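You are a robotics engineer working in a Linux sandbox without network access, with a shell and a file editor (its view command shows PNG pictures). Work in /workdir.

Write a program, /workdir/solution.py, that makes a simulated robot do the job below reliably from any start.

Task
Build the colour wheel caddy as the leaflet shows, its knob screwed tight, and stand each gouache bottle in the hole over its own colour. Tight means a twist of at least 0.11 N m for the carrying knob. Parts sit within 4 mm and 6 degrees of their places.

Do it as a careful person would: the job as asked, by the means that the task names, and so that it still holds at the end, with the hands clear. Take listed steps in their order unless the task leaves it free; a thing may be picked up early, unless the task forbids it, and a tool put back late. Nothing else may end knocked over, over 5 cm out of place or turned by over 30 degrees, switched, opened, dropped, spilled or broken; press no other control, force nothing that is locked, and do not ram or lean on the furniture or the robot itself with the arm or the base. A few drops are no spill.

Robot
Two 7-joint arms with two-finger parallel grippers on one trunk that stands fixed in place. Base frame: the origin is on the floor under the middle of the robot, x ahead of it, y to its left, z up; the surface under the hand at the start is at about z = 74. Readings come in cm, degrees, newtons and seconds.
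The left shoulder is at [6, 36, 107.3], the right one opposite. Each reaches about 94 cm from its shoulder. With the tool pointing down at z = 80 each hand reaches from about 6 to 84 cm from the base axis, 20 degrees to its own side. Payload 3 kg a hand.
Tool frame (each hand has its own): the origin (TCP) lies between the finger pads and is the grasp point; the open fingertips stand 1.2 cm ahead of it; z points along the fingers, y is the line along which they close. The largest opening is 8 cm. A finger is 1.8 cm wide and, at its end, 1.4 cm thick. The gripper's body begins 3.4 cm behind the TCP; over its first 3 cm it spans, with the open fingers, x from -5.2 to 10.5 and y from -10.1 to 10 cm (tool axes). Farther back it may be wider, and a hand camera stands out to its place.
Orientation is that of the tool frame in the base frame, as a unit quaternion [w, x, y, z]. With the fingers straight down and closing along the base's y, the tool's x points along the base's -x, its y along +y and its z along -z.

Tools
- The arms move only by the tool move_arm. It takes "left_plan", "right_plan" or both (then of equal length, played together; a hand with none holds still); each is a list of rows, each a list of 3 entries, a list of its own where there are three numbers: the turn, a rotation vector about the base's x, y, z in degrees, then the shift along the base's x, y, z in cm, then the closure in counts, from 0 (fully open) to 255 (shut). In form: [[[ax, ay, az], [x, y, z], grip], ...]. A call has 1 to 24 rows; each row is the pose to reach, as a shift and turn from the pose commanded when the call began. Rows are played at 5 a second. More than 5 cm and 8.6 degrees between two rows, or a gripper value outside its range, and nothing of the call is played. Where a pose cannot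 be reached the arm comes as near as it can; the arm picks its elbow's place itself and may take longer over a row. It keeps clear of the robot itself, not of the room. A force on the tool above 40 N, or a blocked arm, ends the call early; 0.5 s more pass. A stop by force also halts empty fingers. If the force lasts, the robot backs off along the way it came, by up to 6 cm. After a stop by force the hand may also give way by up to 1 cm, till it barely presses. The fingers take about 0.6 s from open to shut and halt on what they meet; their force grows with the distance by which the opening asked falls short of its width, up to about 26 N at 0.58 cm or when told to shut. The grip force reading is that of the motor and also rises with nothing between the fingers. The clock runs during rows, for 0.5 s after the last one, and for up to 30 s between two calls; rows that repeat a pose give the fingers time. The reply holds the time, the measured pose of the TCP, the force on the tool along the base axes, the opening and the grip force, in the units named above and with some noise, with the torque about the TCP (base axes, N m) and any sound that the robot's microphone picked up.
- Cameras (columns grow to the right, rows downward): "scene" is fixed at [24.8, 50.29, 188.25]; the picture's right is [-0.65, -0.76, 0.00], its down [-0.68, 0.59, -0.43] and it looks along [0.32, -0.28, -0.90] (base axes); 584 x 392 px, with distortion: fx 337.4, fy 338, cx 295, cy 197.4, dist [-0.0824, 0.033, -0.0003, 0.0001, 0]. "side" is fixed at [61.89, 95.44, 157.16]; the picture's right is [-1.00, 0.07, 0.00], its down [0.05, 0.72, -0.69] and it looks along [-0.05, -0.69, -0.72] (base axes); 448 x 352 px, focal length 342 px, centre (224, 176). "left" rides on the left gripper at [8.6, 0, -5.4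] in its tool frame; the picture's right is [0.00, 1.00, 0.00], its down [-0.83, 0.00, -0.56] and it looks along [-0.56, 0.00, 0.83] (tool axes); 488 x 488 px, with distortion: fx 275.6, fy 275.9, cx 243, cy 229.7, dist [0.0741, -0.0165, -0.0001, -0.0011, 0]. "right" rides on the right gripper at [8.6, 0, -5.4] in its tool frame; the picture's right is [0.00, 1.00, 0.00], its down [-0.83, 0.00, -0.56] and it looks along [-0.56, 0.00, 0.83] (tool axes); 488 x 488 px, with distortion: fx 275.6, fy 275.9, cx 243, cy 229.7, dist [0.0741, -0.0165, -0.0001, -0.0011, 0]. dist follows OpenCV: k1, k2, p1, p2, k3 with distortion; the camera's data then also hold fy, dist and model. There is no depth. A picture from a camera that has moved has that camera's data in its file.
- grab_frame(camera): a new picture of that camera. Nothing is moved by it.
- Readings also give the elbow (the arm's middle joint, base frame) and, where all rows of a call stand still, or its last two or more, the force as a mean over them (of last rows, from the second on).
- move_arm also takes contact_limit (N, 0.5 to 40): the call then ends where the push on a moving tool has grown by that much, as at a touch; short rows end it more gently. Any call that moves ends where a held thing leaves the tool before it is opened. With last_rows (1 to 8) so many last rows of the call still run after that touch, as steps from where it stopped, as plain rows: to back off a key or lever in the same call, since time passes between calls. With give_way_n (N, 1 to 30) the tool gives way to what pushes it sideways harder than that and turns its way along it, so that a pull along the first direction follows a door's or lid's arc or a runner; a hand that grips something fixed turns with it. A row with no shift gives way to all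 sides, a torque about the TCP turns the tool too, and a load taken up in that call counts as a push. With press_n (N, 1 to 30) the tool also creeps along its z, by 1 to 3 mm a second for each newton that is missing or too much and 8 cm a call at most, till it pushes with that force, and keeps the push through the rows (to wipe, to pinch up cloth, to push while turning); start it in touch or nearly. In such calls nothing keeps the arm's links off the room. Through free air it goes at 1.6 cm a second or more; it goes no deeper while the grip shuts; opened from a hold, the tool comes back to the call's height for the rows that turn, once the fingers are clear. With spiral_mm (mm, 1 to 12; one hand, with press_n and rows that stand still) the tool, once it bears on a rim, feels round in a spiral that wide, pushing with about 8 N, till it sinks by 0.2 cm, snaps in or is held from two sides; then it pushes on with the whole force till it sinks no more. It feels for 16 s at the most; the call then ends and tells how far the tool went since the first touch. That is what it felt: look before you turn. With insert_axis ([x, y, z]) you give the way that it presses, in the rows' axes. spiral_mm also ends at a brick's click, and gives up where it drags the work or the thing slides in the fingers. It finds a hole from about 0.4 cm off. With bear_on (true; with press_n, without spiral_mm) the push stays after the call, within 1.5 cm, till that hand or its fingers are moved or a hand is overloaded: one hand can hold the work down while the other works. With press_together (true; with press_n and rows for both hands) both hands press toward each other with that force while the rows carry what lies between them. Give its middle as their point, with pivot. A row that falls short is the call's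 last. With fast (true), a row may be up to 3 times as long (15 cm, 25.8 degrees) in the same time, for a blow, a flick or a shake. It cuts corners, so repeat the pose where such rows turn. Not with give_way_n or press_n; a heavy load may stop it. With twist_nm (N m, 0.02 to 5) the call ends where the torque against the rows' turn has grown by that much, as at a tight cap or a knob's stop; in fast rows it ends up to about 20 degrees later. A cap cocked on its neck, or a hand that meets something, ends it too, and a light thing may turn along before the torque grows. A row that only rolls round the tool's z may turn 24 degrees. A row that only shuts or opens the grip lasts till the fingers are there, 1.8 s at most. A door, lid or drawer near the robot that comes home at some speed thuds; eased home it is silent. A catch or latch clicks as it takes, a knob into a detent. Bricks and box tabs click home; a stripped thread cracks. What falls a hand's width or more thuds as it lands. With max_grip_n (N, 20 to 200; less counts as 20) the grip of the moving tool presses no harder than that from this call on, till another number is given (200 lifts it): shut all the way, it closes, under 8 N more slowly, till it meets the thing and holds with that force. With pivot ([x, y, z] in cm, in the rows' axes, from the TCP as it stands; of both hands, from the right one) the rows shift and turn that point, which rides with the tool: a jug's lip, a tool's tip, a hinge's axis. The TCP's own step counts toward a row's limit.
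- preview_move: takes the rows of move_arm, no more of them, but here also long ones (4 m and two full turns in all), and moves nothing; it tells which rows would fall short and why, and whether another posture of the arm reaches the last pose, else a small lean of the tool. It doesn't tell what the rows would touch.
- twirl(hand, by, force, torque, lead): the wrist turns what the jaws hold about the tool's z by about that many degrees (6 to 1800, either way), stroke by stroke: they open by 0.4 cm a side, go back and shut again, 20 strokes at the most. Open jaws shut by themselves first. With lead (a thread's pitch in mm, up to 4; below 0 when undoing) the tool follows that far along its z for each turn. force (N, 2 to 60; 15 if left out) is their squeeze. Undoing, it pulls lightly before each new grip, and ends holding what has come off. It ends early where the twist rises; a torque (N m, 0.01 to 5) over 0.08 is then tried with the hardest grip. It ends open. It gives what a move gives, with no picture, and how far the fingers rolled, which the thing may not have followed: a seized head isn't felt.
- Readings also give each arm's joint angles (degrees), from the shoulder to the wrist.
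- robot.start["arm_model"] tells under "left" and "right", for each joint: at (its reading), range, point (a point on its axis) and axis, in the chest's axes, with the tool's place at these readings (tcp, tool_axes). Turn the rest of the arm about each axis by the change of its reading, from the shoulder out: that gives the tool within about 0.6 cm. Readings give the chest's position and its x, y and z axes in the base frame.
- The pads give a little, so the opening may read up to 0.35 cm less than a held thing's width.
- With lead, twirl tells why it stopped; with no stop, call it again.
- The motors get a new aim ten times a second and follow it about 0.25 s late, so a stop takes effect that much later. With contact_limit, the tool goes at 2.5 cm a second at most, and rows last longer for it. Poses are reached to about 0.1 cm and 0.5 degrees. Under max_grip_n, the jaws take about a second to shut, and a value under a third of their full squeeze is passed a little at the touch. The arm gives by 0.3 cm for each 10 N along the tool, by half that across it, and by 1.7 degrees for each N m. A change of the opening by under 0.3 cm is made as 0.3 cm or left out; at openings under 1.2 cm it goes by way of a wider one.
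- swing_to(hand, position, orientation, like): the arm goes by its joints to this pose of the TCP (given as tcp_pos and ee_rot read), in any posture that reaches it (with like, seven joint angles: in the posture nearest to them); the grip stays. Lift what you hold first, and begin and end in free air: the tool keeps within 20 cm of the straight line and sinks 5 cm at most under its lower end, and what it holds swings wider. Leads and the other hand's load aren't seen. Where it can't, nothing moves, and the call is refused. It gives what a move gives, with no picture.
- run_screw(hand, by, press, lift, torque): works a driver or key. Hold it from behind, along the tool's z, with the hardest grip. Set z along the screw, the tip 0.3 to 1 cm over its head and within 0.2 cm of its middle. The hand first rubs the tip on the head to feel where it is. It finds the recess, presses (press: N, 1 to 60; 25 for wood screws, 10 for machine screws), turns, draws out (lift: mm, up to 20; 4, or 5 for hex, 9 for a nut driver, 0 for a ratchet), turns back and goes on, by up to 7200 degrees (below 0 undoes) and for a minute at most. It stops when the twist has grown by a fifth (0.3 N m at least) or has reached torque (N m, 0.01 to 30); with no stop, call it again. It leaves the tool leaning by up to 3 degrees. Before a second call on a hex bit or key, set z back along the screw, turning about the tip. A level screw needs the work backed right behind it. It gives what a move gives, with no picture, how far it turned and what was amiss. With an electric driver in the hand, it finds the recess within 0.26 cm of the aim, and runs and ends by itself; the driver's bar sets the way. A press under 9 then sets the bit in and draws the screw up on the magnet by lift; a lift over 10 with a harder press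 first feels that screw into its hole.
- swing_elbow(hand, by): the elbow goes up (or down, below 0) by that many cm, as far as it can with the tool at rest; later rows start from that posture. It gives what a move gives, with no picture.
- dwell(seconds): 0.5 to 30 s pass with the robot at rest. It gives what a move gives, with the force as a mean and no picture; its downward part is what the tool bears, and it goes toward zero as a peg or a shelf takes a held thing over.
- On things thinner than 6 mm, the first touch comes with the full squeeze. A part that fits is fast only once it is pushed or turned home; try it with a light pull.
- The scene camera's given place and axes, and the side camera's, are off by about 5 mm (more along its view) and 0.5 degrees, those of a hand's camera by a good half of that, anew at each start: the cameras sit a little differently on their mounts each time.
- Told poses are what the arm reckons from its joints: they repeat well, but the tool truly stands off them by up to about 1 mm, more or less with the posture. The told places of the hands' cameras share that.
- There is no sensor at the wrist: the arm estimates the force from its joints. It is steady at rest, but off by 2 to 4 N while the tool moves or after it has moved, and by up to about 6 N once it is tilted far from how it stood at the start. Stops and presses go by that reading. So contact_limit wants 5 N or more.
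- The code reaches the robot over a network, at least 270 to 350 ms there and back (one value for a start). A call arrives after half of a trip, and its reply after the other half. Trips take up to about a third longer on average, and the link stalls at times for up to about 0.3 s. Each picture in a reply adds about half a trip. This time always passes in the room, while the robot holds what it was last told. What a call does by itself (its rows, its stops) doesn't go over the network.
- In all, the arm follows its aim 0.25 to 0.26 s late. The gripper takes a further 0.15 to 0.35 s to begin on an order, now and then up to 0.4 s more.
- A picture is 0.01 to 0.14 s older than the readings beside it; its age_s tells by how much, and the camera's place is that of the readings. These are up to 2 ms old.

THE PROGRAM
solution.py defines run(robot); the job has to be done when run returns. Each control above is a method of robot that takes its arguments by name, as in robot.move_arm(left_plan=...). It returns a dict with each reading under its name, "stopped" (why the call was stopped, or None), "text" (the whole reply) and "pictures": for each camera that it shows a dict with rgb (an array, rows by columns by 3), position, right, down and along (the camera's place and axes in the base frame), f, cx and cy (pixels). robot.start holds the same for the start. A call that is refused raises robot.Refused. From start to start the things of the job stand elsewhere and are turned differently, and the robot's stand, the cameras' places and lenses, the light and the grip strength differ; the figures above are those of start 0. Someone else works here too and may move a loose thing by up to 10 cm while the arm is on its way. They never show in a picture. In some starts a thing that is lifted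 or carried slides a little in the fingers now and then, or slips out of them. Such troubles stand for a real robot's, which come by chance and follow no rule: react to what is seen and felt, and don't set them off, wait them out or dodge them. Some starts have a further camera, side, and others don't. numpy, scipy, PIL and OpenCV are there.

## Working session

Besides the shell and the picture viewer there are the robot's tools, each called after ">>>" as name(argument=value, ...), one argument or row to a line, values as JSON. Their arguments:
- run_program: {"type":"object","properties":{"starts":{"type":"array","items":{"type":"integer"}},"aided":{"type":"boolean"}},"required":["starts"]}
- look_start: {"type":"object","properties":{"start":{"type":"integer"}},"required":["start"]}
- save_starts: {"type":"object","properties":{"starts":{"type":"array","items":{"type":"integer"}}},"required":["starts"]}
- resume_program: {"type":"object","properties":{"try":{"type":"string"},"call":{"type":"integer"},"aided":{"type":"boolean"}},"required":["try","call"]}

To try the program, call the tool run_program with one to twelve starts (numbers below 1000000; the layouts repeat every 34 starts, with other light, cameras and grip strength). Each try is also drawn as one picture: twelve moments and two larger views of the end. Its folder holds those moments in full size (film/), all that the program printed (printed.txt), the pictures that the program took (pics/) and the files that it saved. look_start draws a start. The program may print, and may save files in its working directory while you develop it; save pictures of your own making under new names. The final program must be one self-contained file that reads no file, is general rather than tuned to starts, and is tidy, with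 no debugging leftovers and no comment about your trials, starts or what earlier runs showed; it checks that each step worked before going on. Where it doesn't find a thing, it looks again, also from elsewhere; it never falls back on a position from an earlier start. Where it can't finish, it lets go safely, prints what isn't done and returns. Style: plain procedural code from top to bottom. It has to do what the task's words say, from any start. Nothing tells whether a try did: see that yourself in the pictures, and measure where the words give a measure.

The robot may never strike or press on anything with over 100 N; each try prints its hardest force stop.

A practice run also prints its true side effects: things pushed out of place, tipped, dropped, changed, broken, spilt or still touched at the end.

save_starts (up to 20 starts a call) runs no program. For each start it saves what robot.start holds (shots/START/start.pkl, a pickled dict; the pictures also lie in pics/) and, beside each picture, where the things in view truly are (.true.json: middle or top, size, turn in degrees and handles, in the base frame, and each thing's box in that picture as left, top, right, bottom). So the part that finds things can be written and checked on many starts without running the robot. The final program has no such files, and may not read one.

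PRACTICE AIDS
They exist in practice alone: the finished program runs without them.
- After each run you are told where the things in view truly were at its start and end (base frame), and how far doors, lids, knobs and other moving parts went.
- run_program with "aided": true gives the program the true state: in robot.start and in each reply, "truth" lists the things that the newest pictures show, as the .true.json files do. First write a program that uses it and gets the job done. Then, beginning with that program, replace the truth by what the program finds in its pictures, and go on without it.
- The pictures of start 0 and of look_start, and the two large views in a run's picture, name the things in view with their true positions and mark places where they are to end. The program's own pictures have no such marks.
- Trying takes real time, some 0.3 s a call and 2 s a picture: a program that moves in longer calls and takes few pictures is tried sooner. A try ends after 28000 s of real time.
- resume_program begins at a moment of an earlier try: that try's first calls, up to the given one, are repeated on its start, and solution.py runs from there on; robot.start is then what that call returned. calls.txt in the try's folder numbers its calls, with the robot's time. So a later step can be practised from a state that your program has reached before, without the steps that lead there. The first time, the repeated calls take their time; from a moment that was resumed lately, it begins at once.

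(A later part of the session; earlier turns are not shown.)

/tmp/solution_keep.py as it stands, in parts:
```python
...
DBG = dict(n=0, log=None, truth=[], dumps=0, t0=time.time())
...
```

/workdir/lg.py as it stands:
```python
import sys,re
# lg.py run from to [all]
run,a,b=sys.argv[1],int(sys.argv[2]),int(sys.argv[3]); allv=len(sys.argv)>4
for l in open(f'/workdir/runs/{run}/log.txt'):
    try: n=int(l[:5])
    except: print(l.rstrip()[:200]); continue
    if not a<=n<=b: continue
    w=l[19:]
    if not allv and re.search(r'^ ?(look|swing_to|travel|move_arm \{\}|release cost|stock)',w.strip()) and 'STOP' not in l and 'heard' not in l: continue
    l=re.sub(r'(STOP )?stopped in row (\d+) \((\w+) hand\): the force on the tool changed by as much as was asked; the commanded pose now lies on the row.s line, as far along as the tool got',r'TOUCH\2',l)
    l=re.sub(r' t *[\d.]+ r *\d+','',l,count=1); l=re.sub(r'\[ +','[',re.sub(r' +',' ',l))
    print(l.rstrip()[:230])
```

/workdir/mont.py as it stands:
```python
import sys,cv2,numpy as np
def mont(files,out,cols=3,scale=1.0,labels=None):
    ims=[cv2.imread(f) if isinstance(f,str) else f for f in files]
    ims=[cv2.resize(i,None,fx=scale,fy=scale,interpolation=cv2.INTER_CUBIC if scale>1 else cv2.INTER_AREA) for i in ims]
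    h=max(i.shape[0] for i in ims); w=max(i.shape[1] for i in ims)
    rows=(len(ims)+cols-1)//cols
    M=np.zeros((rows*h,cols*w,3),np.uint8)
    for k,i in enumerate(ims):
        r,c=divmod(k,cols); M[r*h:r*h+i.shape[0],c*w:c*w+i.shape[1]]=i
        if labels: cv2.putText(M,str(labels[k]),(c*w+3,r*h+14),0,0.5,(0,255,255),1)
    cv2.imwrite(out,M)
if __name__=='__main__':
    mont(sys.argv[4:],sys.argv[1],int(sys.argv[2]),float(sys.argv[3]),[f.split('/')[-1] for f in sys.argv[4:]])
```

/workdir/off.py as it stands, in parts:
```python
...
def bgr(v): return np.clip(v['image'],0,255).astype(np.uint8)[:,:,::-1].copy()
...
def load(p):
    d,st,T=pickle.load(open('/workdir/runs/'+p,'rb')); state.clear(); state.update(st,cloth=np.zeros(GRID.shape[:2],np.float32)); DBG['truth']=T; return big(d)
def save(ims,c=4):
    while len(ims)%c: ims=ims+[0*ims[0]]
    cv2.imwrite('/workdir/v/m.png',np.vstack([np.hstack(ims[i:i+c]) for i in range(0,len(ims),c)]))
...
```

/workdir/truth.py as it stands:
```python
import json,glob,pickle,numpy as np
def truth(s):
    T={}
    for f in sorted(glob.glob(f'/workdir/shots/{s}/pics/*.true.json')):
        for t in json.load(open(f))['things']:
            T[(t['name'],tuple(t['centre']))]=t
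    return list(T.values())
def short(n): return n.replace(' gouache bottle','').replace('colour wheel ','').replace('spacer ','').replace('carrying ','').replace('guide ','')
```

```bash
cd /workdir && cat off.py && cat dbg.py && cat mis.sh sm.sh
```

```text
import glob,pickle,sys,time
import numpy as np, cv2
from mont import mont
from truth import short
np.set_printoptions(precision=2,suppress=True,linewidth=170)
for f in sorted(glob.glob('/workdir/src/*.py')): exec(compile(open(f).read(),f,'exec'))
exec(open('/workdir/dbg.py').read())
def note(*a,**k):
    if LOUD[0]: print(*a)
LOUD=[0]
def dump(*a): pass
def fresh():
    state.clear(); state.update(scale=0.97,eye={h:np.zeros(6) for h in HANDS},calibrated={h:False for h in HANDS})
def old(s):
    D=pickle.load(open(f'/workdir/runs/008_start{s}/views.pkl','rb')); fresh()
    return {k:make_view(v,v['hand'],v['width']) for k,v in D['V'].items()},D['truth']
def bgr(v): return np.clip(v['image'],0,255).astype(np.uint8)[:,:,::-1].copy()
def overlay(things,v,z=2,solids=(),crop=None):
    im=cv2.resize(bgr(v),None,fx=z,fy=z,interpolation=cv2.INTER_CUBIC); U=[]
    for t in things:
        p,_=visible_outline(t,v,solids)
        for u in project(v,point_on(t,p)): cv2.circle(im,tuple(np.round(u*z+(z-1)/2).astype(int)),1,(255,0,255),-1)
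    if crop:
        u=(project(v,middle(things[0]))*z).astype(int); im=cv2.copyMakeBorder(im,crop,crop,crop,crop,0); u=np.clip(u,0,488*z); im=im[u[1]:u[1]+2*crop,u[0]:u[0]+2*crop]
    return im
def tget(T,n): return [t for t in T if n in t['name']]
def oldcal(s):
    V,T=old(s); c=pickle.load(open('/workdir/cal.pkl','rb'))[s]
    state.update(eye=c['eye'],scale=c['scale'],calibrated={h:True for h in HANDS}); return V,T,c['base']
def rect(v,t,w=3,lo=-1,hi=11,res=50):
    a=t['R'][:,2]; n=unit(np.cross(a,camera(v)[0]-middle(t))); s=state['scale']
    Z,X=np.meshgrid(np.arange(hi*res,lo*res,-1)/res,np.arange(-w*res,w*res)/res,indexing='ij')
    im=np.clip(sample(v['image'],project(v,t['c']+s*(Z[...,None]*a+X[...,None]*n)),cv2.INTER_CUBIC),0,255).astype(np.uint8)[:,:,::-1].copy()
    for z in range(lo,hi+1):
        y=int((hi-z)*res); cv2.line(im,(0,y),(25,y),(0,255,255),1); cv2.line(im,(2*w*res-25,y),(2*w*res,y),(0,255,255),1); cv2.putText(im,str(z),(27,y+4),0,.4,(0,255,255))
    for x in np.arange(-w,w,.5): cv2.line(im,(int((x+w)*res),0),(int((x+w)*res),12),(0,255,255),1)
    return im
def axes_for(a): return turn_onto(UP,unit(a)) if angle_between(a,UP)<179 else turn([180,0,0])
def start_state():
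    state.update(desk=74.0,white={h:np.array([215.,195,170]) for h in HANDS})
def boot(V):
    start_state(); vs=[v for k,v in V.items() if k!='up']
    b=find_base(vs)
    for h in HANDS: b=calibrate(h,[v for v in vs if v['hand']==h],b,h=='left')
    state['desk']=b['c'][2]-2.2*state['scale']-.6
    vs=[v for k,v in V.items() if k[0] in 'LR']
    find_furniture(vs); return vs,b
def err(t,T):
    c=[x for x in T if t['kind'] in x['name']]; m=middle(t)+(.5*UP if t['kind']=='plate' else 0)
    x=min(c,key=lambda x:norm(m-x['centre'])); e=m-x['centre']
    return '%s e%s tilt %.0f/%d sc %.2f'%(short(x['name']),e,tilt(t),x['tilt'],t['score']) if norm(e)<2 else 'FALSE %s tilt %.0f sc %.2f'%(m,tilt(t),t['score'])
def allthings(s):
    V,T=old(s); vs,b=boot(V); th=[b]; th+=find_plate(vs,th); th+=find_standing_bottles(vs,th)
    for t in tget(T,'bottle'):
        if t['tilt']>5: th+=find_lying_bottle(vs,th,t['name'].split()[0])
    th+=find_knob(vs,th); th+=find_pillars(vs,th)[:4]
    return V,T,vs,th

def big(v):
    if isinstance(v,dict) and 'image' in v: return dict(v,image=np.float32(v['image']))
    return type(v)(big(x) for x in v) if isinstance(v,(list,tuple)) else v
def load(p):
    d,st,T=pickle.load(open('/workdir/runs/'+p,'rb')); state.clear(); state.update(st,cloth=np.zeros(GRID.shape[:2],np.float32)); DBG['truth']=T; return big(d)
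def save(ims,c=4):
    while len(ims)%c: ims=ims+[0*ims[0]]
    cv2.imwrite('/workdir/v/m.png',np.vstack([np.hstack(ims[i:i+c]) for i in range(0,len(ims),c)]))
def ck(p):
    st,n=pickle.load(open('/workdir/runs/'+p,'rb')); state.clear(); state.update(st,cloth=np.float32(st['cloth']))
import json,os,re
def views_of(run,a,b):
    looks=[]; w={'left':8,'right':8}
    for l in open(f'/workdir/runs/{run}/log.txt'):
        for m in re.finditer(r' ([lr]) \[[^]]*\] F \[[^]]*\] w ([0-9.]+)',l): w[{'l':'left','r':'right'}[m.group(1)]]=float(m.group(2))
        if ' look ' in l: looks.append((int(l[:5]),l.split()[-1],w[l.split()[-1]]))
    pics=sorted(glob.glob(f'/workdir/runs/{run}/pics/*.png'),key=lambda f:int(os.path.basename(f).split('_')[0]))[-len(looks):]
    return [make_view(dict(json.load(open(p[:-3]+'json')),rgb=cv2.imread(p)[:,:,::-1]),h,w) for (n,h,w),p in zip(looks,pics) if a<=n<=b]
def plan_img(V,z):
    return np.clip(fuse(V,z,lambda i,v:i),0,255).astype(np.uint8)[:,:,::-1].copy()

# ---- development aids
import pickle, time, os
np.set_printoptions(precision=2, suppress=True, linewidth=200)
DBG = dict(n=0, log=None, truth=[], dumps=0, t0=time.time())
RESUME = None


def note(*a, brief=0, count=0, loud=0):
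    if DBG["log"] is None:
        DBG["log"] = open("log.txt", "w", buffering=1)
    r = state.get("reading", {})
    if brief or count:
        DBG["n"] += 1
    if brief:
        h = a[1].get("hand") or DBG.get("hand", "left")
        a = (*a, *[x for h in HANDS if norm(np.array(r[h + "_tcp_pos"]) - park_place(h)) > 2 for x in (h[0], r[h + "_tcp_pos"], "F", r.get(h + "_mean force", r[h + "_wrist_force"]), "w", r[h + "_gripper_width"])], "STOP " + str(r["stopped"]) if r["stopped"] else "",
             {k: v for k, v in r.items() if not k.startswith(("left_", "right_", "chest", "left joints", "right joints", "stopped")) and k not in ("t", "text", "truth", "pictures", "stopped")} or "")
    line = "%4d t%6.1f r%4.0f " % (DBG["n"], r.get("t", 0), time.time() - DBG["t0"]) + " ".join(str(x) for x in a).replace("np.float64", "").replace("np.int64", "").replace("array", "")
    DBG["log"].write(line + "\n")
    if loud > 1:
        print(line)


def truth_error(t):
    c = [x for x in DBG["truth"] if t["kind"] in x["name"]]
    if not c:
        return ""
    m = middle(t) + state["scale"] * {"plate": 0.5, "base": 2.6}.get(t["kind"], 0) * t["R"][:, 2]
    x = min(c, key=lambda x: norm(m - x["centre"]))
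    return "TRUE[%s e%s tilt %.1f/%s]" % (x["name"].split()[0], m - x["centre"], tilt(t), x["tilt"])


def small(v):
    if isinstance(v, dict) and "image" in v:
        return dict({k: x for k, x in v.items() if k not in ("mask", "masked")}, image=np.round(v["image"]).astype(np.uint8))
    return type(v)(small(x) for x in v) if isinstance(v, (list, tuple)) else v


def dump(tag, data):
    DBG["dumps"] += 1
    pickle.dump((small(data), {k: v for k, v in state.items() if k not in ("robot", "cloth")}, DBG["truth"]), open("d_%s_%04d.pkl" % (tag, DBG["n"]), "wb"))


def checkpoint(tag):
    note("CHECKPOINT", tag)
    pickle.dump(({k: (np.float16(v) if k == "cloth" else v) for k, v in state.items() if k != "robot"}, DBG["n"]), open("c_%04d.pkl" % DBG["n"], "wb"))
    DBG.setdefault("tags", []).append(tag)
    return DBG["tags"][-16:] == [tag] * 16


def resume(robot):
    grab = robot.grab_frame
    DBG["truth"] = robot.start.get("truth", [])

    def spy(**k):
        r = grab(**k)
        new = DBG["new"] = r.get("truth", [])
        DBG["truth"] = new + [x for x in DBG["truth"] if not any(x["name"] == y["name"] and ("pillar" not in x["name"] or norm(np.array(x["centre"]) - y["centre"]) < 6) for y in new)]
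        return r
    robot.grab_frame = spy
    if RESUME:
        st, DBG["n"] = pickle.load(open(RESUME, "rb"))
        state.update(st, cloth=np.float32(st["cloth"]))
    return RESUME


def from_dump(robot, path):
    resume(robot)
    data, st, DBG["truth"] = pickle.load(open("/workdir/runs/" + path, "rb"))
    state.update(st, robot=robot, cloth=np.zeros(GRID.shape[:2], np.float32))
    if "left_tcp_pos" in robot.start:
        state["reading"] = robot.start
    return data


def tr(kind, near):
    x = min([x for x in DBG["new"] if kind in x["name"]] + [dict(centre=[0, 0, 0], tilt=99)], key=lambda x: norm(np.array(x["centre"]) - near))
    return x["centre"], x["tilt"]


def brief(*kinds):
    return " ".join("%s%s/%s/%s" % (x["name"].split()[-1][:3], x["centre"], x["tilt"], x.get("turn", x.get("yaw"))) for k in kinds for x in DBG["new"] if k in x["name"])


def report():
    print("built", len(state["built"]), "calls", DBG["n"], "real %.0f" % (time.time() - DBG["t0"]))
#!/bin/bash
for r in runs/$1_*; do echo == $r; grep -E "MISHAP|NOT SEATED|passed its limit|leant|REFUSED|roll aside|carried|SLID" $r/log.txt | sed -E 's/ t *[0-9.]+ r *[0-9]+//; s/the (left|right) hand was stopped in row [0-9]+ \((left|right) hand\): //; s/; the commanded.*//; s/ at call.*//' | cut -c1-${2:-140}; done
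#!/bin/bash
python3 lg.py $1 ${2:-0} ${3:-9999} | grep -E "PLAN|MISHAP|feel|SLID|NOT SEAT|STOP|heard" | grep -v "torque grew" | sed -e 's/ tool \[.*//' | cut -c1-${4:-170}
```

```bash
cd /workdir && cat src/d_arm.py
```

```text
# ---------------------------------------------------------------- the arms and the room around them

def forward(hand, q):
    """Tool places and axes, and the joints' points and axes, for a batch of joint angles."""
    model, chest = state["arms"][hand], state["chest"]
    R, shift, points, axes = np.tile(np.eye(3), (len(q), 1, 1)), np.zeros((len(q), 3)), [], []
    for j, (axis, point) in enumerate(zip(unit(model["axis"]), np.array(model["point"]))):
        points.append(R @ point + shift)
        axes.append(R @ axis)
        joint = turn((q[:, j] - model["at"][j])[:, None] * axis)
        shift = shift + np.einsum("nij,nj->ni", R, point - joint @ point)
        R = R @ joint
    return R @ model["tcp"] + shift + chest, R @ np.array(model["tool_axes"]).T, np.stack(points, 1) + chest, np.stack(axes, 1)


def shoulder(hand):
    return state["chest"] + state["arms"][hand]["point"][0]


def inverse(hand, P, R, seed=None):
    """Elbow-up joint angles for a batch of tool poses, and whether they reach them."""
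    limits = np.array(state["arms"][hand]["range"]) + [4, -4]
    limits[3, 0] = STRAIGHT_ELBOW
    if seed is None:
        bearing = heading(P - 21 * R[:, :, 2] - shoulder(hand))
        roll = SIDE[hand] * (heading(R[:, :, 1]) - 90 - bearing)
        seed = np.tile([0.0, 15, 0, 110, 0, 50, 0], (len(P), 1))
        seed[:, 0], seed[:, 6] = -SIDE[hand] * bearing, limits[6].mean() + wrap(roll - limits[6].mean())
    q = np.array(seed, float)
    for left in range(28, -1, -1):
        p, r, points, axes = forward(hand, q)
        miss = np.c_[P - p, 20 * np.radians(turn_vector(R @ r.transpose(0, 2, 1)))]
        J = np.concatenate([np.cross(axes, p[:, None] - points), 20 * axes], 2)
        solve = J @ np.linalg.inv(J.transpose(0, 2, 1) @ J + np.eye(6))
        drift = np.radians(q) * [0, 0, -0.5, 0, 0, 0, 0] * (left > 5)
        step = drift + np.einsum("nij,nj->ni", solve, miss - np.einsum("nji,nj->ni", J, drift))
        step /= np.maximum(1, np.abs(step).max(1, keepdims=True) / 0.4)
        q = np.clip(q + np.degrees(step), limits[:, 0], limits[:, 1])
    return q, norm(miss) < 0.1


def hand_points(width):
    """Points on the hand in the tool frame, with the room that each wants around it."""
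    fingers = [(x * wide, side * (width / 2 + y * thick), z) for side in (-1, 1) for x in (-1, 0, 1) for y in (0, 0.5, 1)
               for z, wide, thick in ((1.08, 0.9, 1.4), (0.54, 0.9, 1.4), (0, 0.9, 1.5), (-1.1, 1, 1.9), (-2.3, 1.05, 2.3))]
    body = [(x, y, -3.6) for x in np.linspace(-2, 2, 5) for y in np.linspace(-10.2, 10.2, 21)]
    body += [(x * wide, y, z) for x in (-1, 1) for y in np.linspace(-10.2, 10.2, 9) for z, wide in ((-5.5, 2.6), (-8, 3), (-11, 3.3))]
    body += [(x, y, -3.9) for x in (-5.2, -4.1, -3, 3, 4, 5, 6, 7.1, 8.2, 9.3, 10.5) for y in (-1.7, -0.6, 0.6, 1.7)]
    body += [(x, y, z) for x in (-5.2, 10.5) for y in (-1.7, 1.7) for z in (-6, -8)]
    body += [p + z * UP for p in polar(5.4, np.arange(12) * 30.0) for z in (-11, -14, -17, -20, -23.5, -27, -30)]
    body += [(x, y, z) for x in (-2.5, 2.5) for y in (-9.5, 9.5) for z in (-13, -16.5)]
    return np.array(fingers + body, float), np.r_[np.full(len(fingers), 0.1), np.full(len(body), 0.45)]


def rim_points(thing):
    rims = [circle([0, 0, z], r, 8 + 2 * int(r))[0] for a, b, r in STACK[thing["kind"]] for z in (a, (a + b) / 2, b)]
    return point_on(thing, np.concatenate(rims))


def link_points(hand, q):
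    """Middles of balls, LINK_RADIUS wide, that cover an arm from the elbow to the wrist; the forearm bulges toward the other arm."""
    _, _, joints, axes = forward(hand, q)
    elbow, wrist, inward = joints[:, 3], joints[:, 4], -SIDE[hand] * axes[:, 5] * np.sign(state["arms"][hand]["axis"][5][1])
    shares = ((1, 0), (0.5, 0), (0.25, 0), (0, 0), (0.45, 4), (0.3, 6.5), (0.15, 7), (0, 7.5), (0, 4))
    return np.stack([wrist + share * (elbow - wrist) + bulge * inward for share, bulge in shares] + [joints[:, 6]], 1)


def solid_distance(points, solids):
    """From points to the nearest cylinder; far ones are skipped."""
    distance = np.full(points.shape[:-1], 9.0)
    lo, hi = points.reshape(-1, 3).min(0), points.reshape(-1, 3).max(0)
    for foot, axis, height, radius, _ in solids:
        centre, extent = foot + axis * height / 2, np.abs(axis) * height / 2 + radius * np.sqrt(np.maximum(1 - axis ** 2, 0)) + 9
        if (centre + extent > lo).all() and (centre - extent < hi).all():
            near = (np.abs(points - centre) < extent).all(-1)
            distance[near] = np.minimum(distance[near], cylinder_distance(points[near], foot, axis, height, radius))
    return distance


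def room_distance(hand, points, things):
    """From points, grouped by pose, to the furniture, the robot's other parts and some things."""
    other = HANDS[1 - HANDS.index(hand)]
    robot = [(flat(shoulder(h)), UP, shoulder(h)[2] + 10, 12, ()) for h in HANDS] + [(park_place(other) - 2 * UP, UP, 40, 13, ())]
    distance = solid_distance(points, solids_of(things) + robot)
    if not state["leaflet"]:
        return np.minimum(distance, points[..., 2] - state["desk"] - 12)
    board, scale = state["board"], state["scale"]
    local = (points - board["c"]) @ board["R"]
    back = (state["leaflet"]["c"] - board["c"]) @ board["R"][:, 0] + 19
    return np.min([distance, points[..., 2] - state["desk"], leaflet_distance(points) - 0.7,
                   box_distance(local, -UP, np.eye(3), [scale * BOARD_HALF[0], scale * BOARD_HALF[1], 1]),
                   box_distance(local, scale * HOLDERS_AT, np.eye(3), scale * HOLDERS_HALF),
                   local[..., 1] - state["desk ends"][0] - 1, state["desk ends"][1] + 6 - local[..., 1], back - local[..., 0]], axis=0)


def pose_costs(hand, P, R, width, things, rise=0, leeway=0):
    """How awkward each tool pose is; infinite where it collides or, up to a rise above it, is out of reach."""
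    points, room = hand_points(width)
    world, cost = placed(P, R, points), np.full(len(P), np.inf)
    clear = room_distance(hand, world, things) - room
    finger = room < 0.2
    ok = np.flatnonzero(clear.min(1) > -leeway)
    if not len(ok):
        return cost
    q, reached = inverse(hand, P[ok], R[ok])
    if rise:
        reached &= inverse(hand, P[ok] + rise * UP, R[ok], q)[1]
    limits = np.array(state["arms"][hand]["range"])
    links = room_distance(hand, link_points(hand, q), things).min(1) - LINK_RADIUS
    cloth = np.maximum(on_grid(state["cloth"], world[ok]) - world[ok, :, 2], 0)
    value = (3 * ramp(clear[ok][:, finger].min(1), 0.9, 0) ** 2 + 3 * ramp(clear[ok][:, ~finger].min(1), 2, 0) ** 2
             + 1.5 * cloth[:, finger].max(1) + 0.7 * cloth[:, ~finger].max(1)
             + 2 * ramp(q[:, 3], 65, STRAIGHT_ELBOW) ** 2 + np.abs(q[:, 4]) / 100 + 3 * ramp(np.abs(q[:, 4]), 110, 140)
             + np.abs(q[:, 6] - limits[6].mean()) / 400 + 3 * ramp(q[:, 0], 45, 75)
             + 2 * ramp(np.minimum(q - limits[:, 0], limits[:, 1] - q).min(1), 25, 4) ** 2 + 3 * ramp(links, 2, 0) ** 2)
    cost[ok] = np.where(reached & (links > -leeway), value, np.inf)
    return cost


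# ---------------------------------------------------------------- moving

def command(name, **arguments):
    state["reading"] = getattr(state["robot"], name)(**arguments)
    note(name, {k: v for k, v in arguments.items() if k not in ("left_plan", "right_plan", "like", "orientation", "position")}, brief=1)  #D
    held = state["held"]
    if held and opening(held["hand"]) < 0.4 * held["width"]:
        state["held"], state["fallen"] = None, held["kind"]
        raise RuntimeError(f"the {held['kind']} has slipped out of the fingers")
    return state["reading"]


def pose(hand):
    w, x, y, z = state["reading"][hand + "_ee_rot"]
    return np.array(state["reading"][hand + "_tcp_pos"], float), Rotation.from_quat([x, y, z, w]).as_matrix()


def opening(hand):
    return state["reading"][hand + "_gripper_width"]


def move(hand, P, R=None, step=3.0, rest=0, ease=1, **options):
    """Go straight to a pose, slowing down if ease is above 1; tells why the move was stopped, if it was."""
    here, axes = pose(hand)
    shift, spin = P - here, np.zeros(3) if R is None else turn_vector(R @ axes.T)
    count = int(np.clip(np.ceil(ease * max(norm(shift) / step, norm(spin) / 7)), 1, 24 - rest))
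    rows = [[list(spin * share), list(shift * share), state["grip"][hand]] for share in 1 - (np.arange(count)[::-1] / count) ** ease]
    reply = command("move_arm", **{hand + "_plan": rows + rows[-1:] * rest}, **options)
    if "leant on" in reply["text"] or "blocked" in (reply["stopped"] or ""):
        back = unit(here - pose(hand)[0]) + 2 * UP
        command("move_arm", **{hand + "_plan": [[[0, 0, 0], list(back * share), state["grip"][hand]] for share in (0.5, 1)]})
        raise RuntimeError(f"the {hand} arm touched something")
    return reply["stopped"]


def free_move(hand, P, R=None, step=3.0):
    """A move that is meant to touch nothing."""
    for _ in range(2):
        stopped = move(hand, P, R, step)
        if stopped:
            raise RuntimeError(f"the {hand} hand was {stopped}")
        if norm(pose(hand)[0] - P) < 0.6:
            return
    raise RuntimeError(f"the {hand} hand did not get where it should")


def set_opening(hand, width):
    state["grip"][hand] = int(np.clip(255 * (1 - width / 8), 0, 255))
    move(hand, pose(hand)[0], rest=2)


def shut(hand):
    state["grip"][hand] = 255
    move(hand, pose(hand)[0], rest=4)


def all_things():
    return caddy() + state["loose"]


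def path_room(hand, postures, points):
    """The least room on the way by the joints from posture to posture."""
    q = np.concatenate([np.linspace(a, b, 2 + int(np.abs(b - a).max() / 2.5)) for a, b in zip(postures, postures[1:])])
    P, R, _, _ = forward(hand, q)
    room = room_distance(hand, placed(P, R, points), all_things()).min(1)
    return np.minimum(room, room_distance(hand, link_points(hand, q), all_things()).min(1) - LINK_RADIUS)


def swing(hand, start, end):
    """Go by the joints from one posture to another, in halves if the robot refuses the whole."""
    P, R, _, _ = forward(hand, end[None])
    x, y, z, w = Rotation.from_matrix(R[0]).as_quat()
    try:
        stopped = command("swing_to", hand=hand, position=list(P[0]), orientation=[w, x, y, z], like=list(end))["stopped"]
    except state["robot"].Refused:
        note("REFUSED", start.round(), end.round(), state["reading"][hand + "_joint angles"], count=1)  #D
        if np.abs(end - start).max() < 25:
            return free_move(hand, P[0], R[0])
        swing(hand, start, (start + end) / 2)
        return swing(hand, (start + end) / 2, end)
    if stopped:
        raise RuntimeError(f"the {hand} arm's swing was stopped ({stopped})")


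def travel(hand, P, R):
    """Rise straight up, swing over everything to above a pose, and sink straight to it."""
    here, axes = pose(hand)
    points = hand_points(opening(hand))[0]
    if state["held"]:
        points = np.r_[points, rim_points(state["held"])]
    hang = [-(points @ r[2]).min() for r in (axes, R)]
    middle_way = shoulder(hand) + polar(44, heading((here + P) / 2 - shoulder(hand)))
    now, best = np.array([state["reading"][hand + "_joint angles"]]), None
    for detour, level in [(d, z) for d in (0, 1) for z in (13.5, 17.5, 22, 27)]:
        places = [p + UP * max(0, state["desk"] + level + h - p[2]) for p, h in zip((here, P), hang)]
        turned = [axes, R]
        if detour:
            places.insert(1, flat(middle_way) + UP * (state["desk"] + level + max(hang) + 4))
            turned.insert(1, tool_axes(heading(R[:, 1]) - 90))
        q, reached = inverse(hand, np.array(places), np.array(turned))
        if places[0][2] > here[2] + 0.3:
            q[:1], reached[:1] = inverse(hand, places[0][None], axes[None], now)
        else:
            q[0], reached[0] = now[0], True
        if reached.all():
            room = path_room(hand, q, points)
            wanted = min(2.0, room[0] - 0.3, room[-1] - 0.3)
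            if best is None or room.min() > best[0]:
                best = room.min(), places, q
            if room.min() > max(wanted, 0.5):
                best = room.min(), places, q
                break
    if best is None or best[0] < 0:
        raise RuntimeError(f"no clear way for the {hand} hand")
    _, places, q = best
    note("travel", hand, P, "level", level, "detour", detour, "room %.1f" % best[0], "q", q[-1].round())  #D
    if places[0][2] > here[2] + 0.3:
        free_move(hand, places[0], axes, 4)
    for start, end in zip(q, q[1:]):
        swing(hand, start, end)
    if places[-1][2] > P[2] + 0.3:
        free_move(hand, P, R, 4)


def park_place(hand):
    return np.array([30, 38 * SIDE[hand], DESK_HEIGHT + 60])


def park(hand):
    if norm(pose(hand)[0] - park_place(hand)) > 2:
        travel(hand, park_place(hand), tool_axes(0))


def make_way_for(hand):
    park(HANDS[1 - HANDS.index(hand)])


def look(hand):
    picture = state["robot"].grab_frame(camera=hand)["pictures"][hand]
    note("look", hand, count=1)  #D
    return make_view(picture, hand, opening(hand))


def look_at(point, count, hands=HANDS, height=24.0):
    """Pictures of a place from several sides, taken by the hand that gets there best."""
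    yaws, pitches = (a.ravel() for a in np.meshgrid(np.arange(0, 360, 30.0), [20, 10, 0, -12, -25, -40]))
    R = np.array([tool_axes(yaw, pitch) for yaw, pitch in zip(yaws, pitches)])
    eyes = flat(point) + (state["desk"] + height) * UP - polar((state["desk"] + height - point[2]) * np.tan(np.radians(20 - pitches)), yaws)
    P = eyes - R @ CAMERA_AT
    costs = {h: pose_costs(h, P, R, 8, all_things()) + np.abs(pitches) / 30 for h in hands}
    hand = min(hands, key=lambda h: np.sort(np.minimum(costs[h], 20))[:12].sum() - 4 * (norm(pose(h)[0] - park_place(h)) > 2))
    traits, chosen = np.c_[eyes / 12, R[:, :, 0], 2.5 * R[:, :, 2]], []
    for _ in range(count):
        novelty = np.min([np.minimum(norm(traits - traits[k]), 2) for k in chosen] + [np.full(len(P), 2)], axis=0)
        merit = 2 * novelty - costs[hand]
        if np.isfinite(merit.max()):
            chosen.append(int(merit.argmax()))
    if chosen:
        make_way_for(hand)
        widen(hand)
    views = []
    for k in sorted(chosen, key=lambda k: wrap(yaws[k] - heading(point - shoulder(hand)) + 45 * SIDE[hand])):
        travel(hand, P[k], R[k])
        views.append(look(hand))
    return views


def widen(hand):
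    if state["grip"][hand]:
        set_opening(hand, 8)
```

```bash
cd /workdir && ls runs/034_start154 | head -50 | tr '\n' ' '; ./sm.sh 034_start154 340 700 | head -30; cat t22.py; python3 - <<'E'
import json,glob
f=sorted(glob.glob('/workdir/shots/0/pics/*scene*.true.json')+glob.glob('/workdir/shots/0/*scene*.true.json'))
print(f)
for x in json.load(open(f[0])) if isinstance(json.load(open(f[0])),list) else json.load(open(f[0])).get('things'):
    print({k:v for k,v in x.items() if k in('name','centre','size','top')})
E
```

```text
c_0000.pkl c_0082.pkl c_0153.pkl c_0183.pkl c_0213.pkl c_0247.pkl c_0254.pkl c_0265.pkl c_0281.pkl c_0298.pkl c_0313.pkl c_0336.pkl c_0351.pkl c_0369.pkl c_0398.pkl c_0431.pkl c_0466.pkl c_0490.pkl c_0505.pkl c_0521.pkl c_0536.pkl c_0569.pkl c_0607.pkl c_0651.pkl c_0685.pkl c_0723.pkl c_0767.pkl c_0801.pkl c_0839.pkl calls.txt d_hold_0140.pkl d_inspect_0319.pkl d_inspect_0357.pkl d_inspect_0439.pkl d_inspect_0474.pkl d_recover_0281.pkl d_recover_0313.pkl d_recover_0351.pkl d_recover_0398.pkl d_recover_0505.pkl d_recover_0536.pkl d_survey_0082.pkl film film.png log.txt pics printed.txt solution.py  357 PLAN plate None [76.56 21.63 77.08] tilt 11 left ((1.3642857142857143, 8, 0, 1.6), (180)) cost 1.7 plate [73.65 9.86 81.26] 0.0
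 369 MISHAP no clear way for the left hand at call 369
 398 PLAN plate None [46. -0.05 75.13] tilt 2 left ((1.25, 0, 0, 1.6), (180)) cost 1.0 plate [73.66 9.85 81.25] 0.0
 420 feel [0. 0. 0.] at [0.03 -0.05 1.11]
 425 feel [0. 0.04 0. ] at [0.01 0.03 -0.05]
 439 PLAN knob None [57.59 -21.67 76.35] tilt 80 left ((5.1, 68, 0.48, 2.0), (173)) cost 10.0 None [46. 10. 74.23] 0.0
 474 PLAN knob None [46.09 10.07 77.47] tilt 0 left ((5.2, 0, 0, 1.8), (285)) cost 0.0 knob [73.65 9.85 82.79] 0.0
 487 MISHAP forced drop knob [-13.82 -5.82 0. ]
 488 move_arm {} l [59.92, 3.97, 93.72] F [-1.49, -1.33, 1.69] w 4.39 {'heard': 'thud'}
 490 MISHAP dropped at call 490
 505 PLAN knob None [59.93 3.99 78.01] tilt 0 left ((5.2, 0, 0, 1.8), (285)) cost 0.1 knob [73.63 9.84 82.8 ] 0.0
 518 MISHAP forced drop knob [-4. -0.16 0. ]
 521 MISHAP dropped at call 521
from off import *
import off
def carry_out(thing,plan): print('PLAN',thing['kind'],thing.get('slot'),middle(thing),tilt(thing).round(),plan['hand'],plan['hold'],'%.1f'%plan['cost'],plan['goal'].get('slot'),plan['goal']['c'],tilt(plan['goal']).round())
def roll_aside(thing,plan): print('ROLL',thing['kind'],middle(thing),plan['shift'],plan['cost'])
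off.carry_out=carry_out; off.roll_aside=roll_aside; off.inspect=lambda t:True; off.search=lambda:print('search')
for c in sys.argv[1:]:
    ck(c); t0=time.time()
    done=next(k for k,s in enumerate(STEPS) if not set(s)<=set(state['built']))
    advance([s for s in STEPS[done] if s not in state['built']]); print('%.0f s'%(time.time()-t0))
['/workdir/shots/0/pics/000_scene.true.json']
{'name': 'colour wheel base', 'centre': [62.1, 21.9, 79.4], 'size': [21.0, 21.0, 9.6]}
{'name': 'spacer pillar', 'centre': [35.8, 54.8, 76.8], 'size': [1.5, 1.5, 5.6]}
{'name': 'spacer pillar', 'centre': [41.1, 44.3, 76.8], 'size': [1.5, 1.5, 5.6]}
{'name': 'spacer pillar', 'centre': [32.6, 33.7, 76.8], 'size': [1.5, 1.5, 5.6]}
{'name': 'spacer pillar', 'centre': [44.1, 26.7, 74.8], 'size': [1.5, 1.5, 5.6]}
{'name': 'guide plate', 'centre': [66.3, 54.3, 75.7], 'size': [18.2, 18.2, 2.2]}
{'name': 'red gouache bottle', 'centre': [81.2, -5.7, 79.6], 'size': [3.2, 3.2, 10.0]}
{'name': 'orange gouache bottle', 'centre': [62.2, 5.6, 79.6], 'size': [3.2, 3.2, 10.0]}
{'name': 'yellow gouache bottle', 'centre': [65.2, -10.9, 79.6], 'size': [3.2, 3.2, 10.0]}
{'name': 'green gouache bottle', 'centre': [85.8, -18.5, 79.6], 'size': [3.2, 3.2, 10.0]}
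{'name': 'teal gouache bottle', 'centre': [68.0, -28.1, 75.6], 'size': [3.2, 3.2, 10.0]}
{'name': 'blue gouache bottle', 'centre': [70.9, -0.8, 79.6], 'size': [3.2, 3.2, 10.0]}
{'name': 'purple gouache bottle', 'centre': [79.4, -11.9, 79.6], 'size': [3.2, 3.2, 10.0]}
{'name': 'pink gouache bottle', 'centre': [79.8, -26.4, 76.1], 'size': [3.2, 3.2, 10.0]}
{'name': 'carrying knob', 'centre': [59.3, -13.4, 76.2], 'size': [3.6, 3.6, 6.5]}
{'name': 'painted t-shirt', 'centre': [76.1, -34.2, 76.9]}
```

```bash
cd /workdir && cat > t51.py <<'E'
from off import *
V=load('034_start154/d_recover_0536.pkl')
print([ (x['centre'],x['tilt']) for x in DBG['truth'] if 'knob' in x['name']])
ims=[bgr(v) for v in V]
print(glob.glob('runs/034_start157/d_recover*'))
save(ims,4)
E
python3 t51.py; ./sm.sh 034_start157 500 700 | head; ./sm.sh 034_start142 640 900 | head; ls runs/034_start142/d_rec*
```

```text
[([69.7, 9.6, 84.3], 0)]
['runs/034_start157/d_recover_0566.pkl', 'runs/034_start157/d_recover_0394.pkl', 'runs/034_start157/d_recover_0367.pkl', 'runs/034_start157/d_recover_0291.pkl', 'runs/034_start157/d_recover_0495.pkl', 'runs/034_start157/d_recover_0329.pkl']
 501 PLAN knob None [49.82 1.55 75.79] tilt 72 left ((5.1, 68, 0.1, 2.0), (180)) cost 8.6 None [40. 10. 73.8] 0.0
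 535 PLAN knob None [39.98 10.06 77.43] tilt 0 left ((5.2, 0, 0, 1.8), (285)) cost 0.0 knob [64.88 12.66 82.68] 0.0
 548 MISHAP forced drop knob [-14.99 0.51 0. ]
 549 move_arm {} l [49.79, 13.08, 93.87] F [-0.24, -0.82, -0.9] w 4.52 {'heard': 'thud'}
 551 MISHAP dropped at call 551
 670 PLAN knob None [56.08 20.03 78.62] tilt 0 left ((5.2, 0, 0, 1.8), (300)) cost 0.0 knob [64.62 -1.68 83.45] 0.0
 683 MISHAP forced drop knob [-0.26 15. 0. ]
 684 move_arm {} l [64.38, 13.28, 94.86] F [-0.76, -1.33, 0.15] w 4.55 {'heard': 'thud'}
 686 MISHAP dropped at call 686
 782 PLAN knob None [64.39 13.24 78.31] tilt 0 right ((5.2, 0, 0, 1.8), (90)) cost 0.0 knob [64.63 -1.68 83.43] 0.0
 795 MISHAP forced drop knob [-0.29 1.98 0. ]
 798 MISHAP dropped at call 798
 819 PLAN knob None [55.83 14.42 76.78] tilt 78 left ((5.1, -90, 0.48, 2.0), (0)) cost 9.7 None [45.19 4. 75.52] 81.0
 853 PLAN knob None [42.02 3.98 76.04] tilt 81 left ((5.1, 68, 0.48, 2.0), (180)) cost 6.5 None [56. 20. 75.05] 0.0
 886 PLAN knob None [56.04 19.97 78.52] tilt 0 left ((5.2, 0, 0, 1.8), (300)) cost 0.0 knob [64.61 -1.7 83.4 ] 0.0
runs/034_start142/d_recover_0244.pkl
runs/034_start142/d_recover_0473.pkl
runs/034_start142/d_recover_0512.pkl
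runs/034_start142/d_recover_0538.pkl
runs/034_start142/d_recover_0701.pkl
runs/034_start142/d_recover_0813.pkl
runs/034_start142/d_recover_1091.pkl
runs/034_start142/d_recover_1123.pkl
runs/034_start142/d_recover_1320.pkl
```

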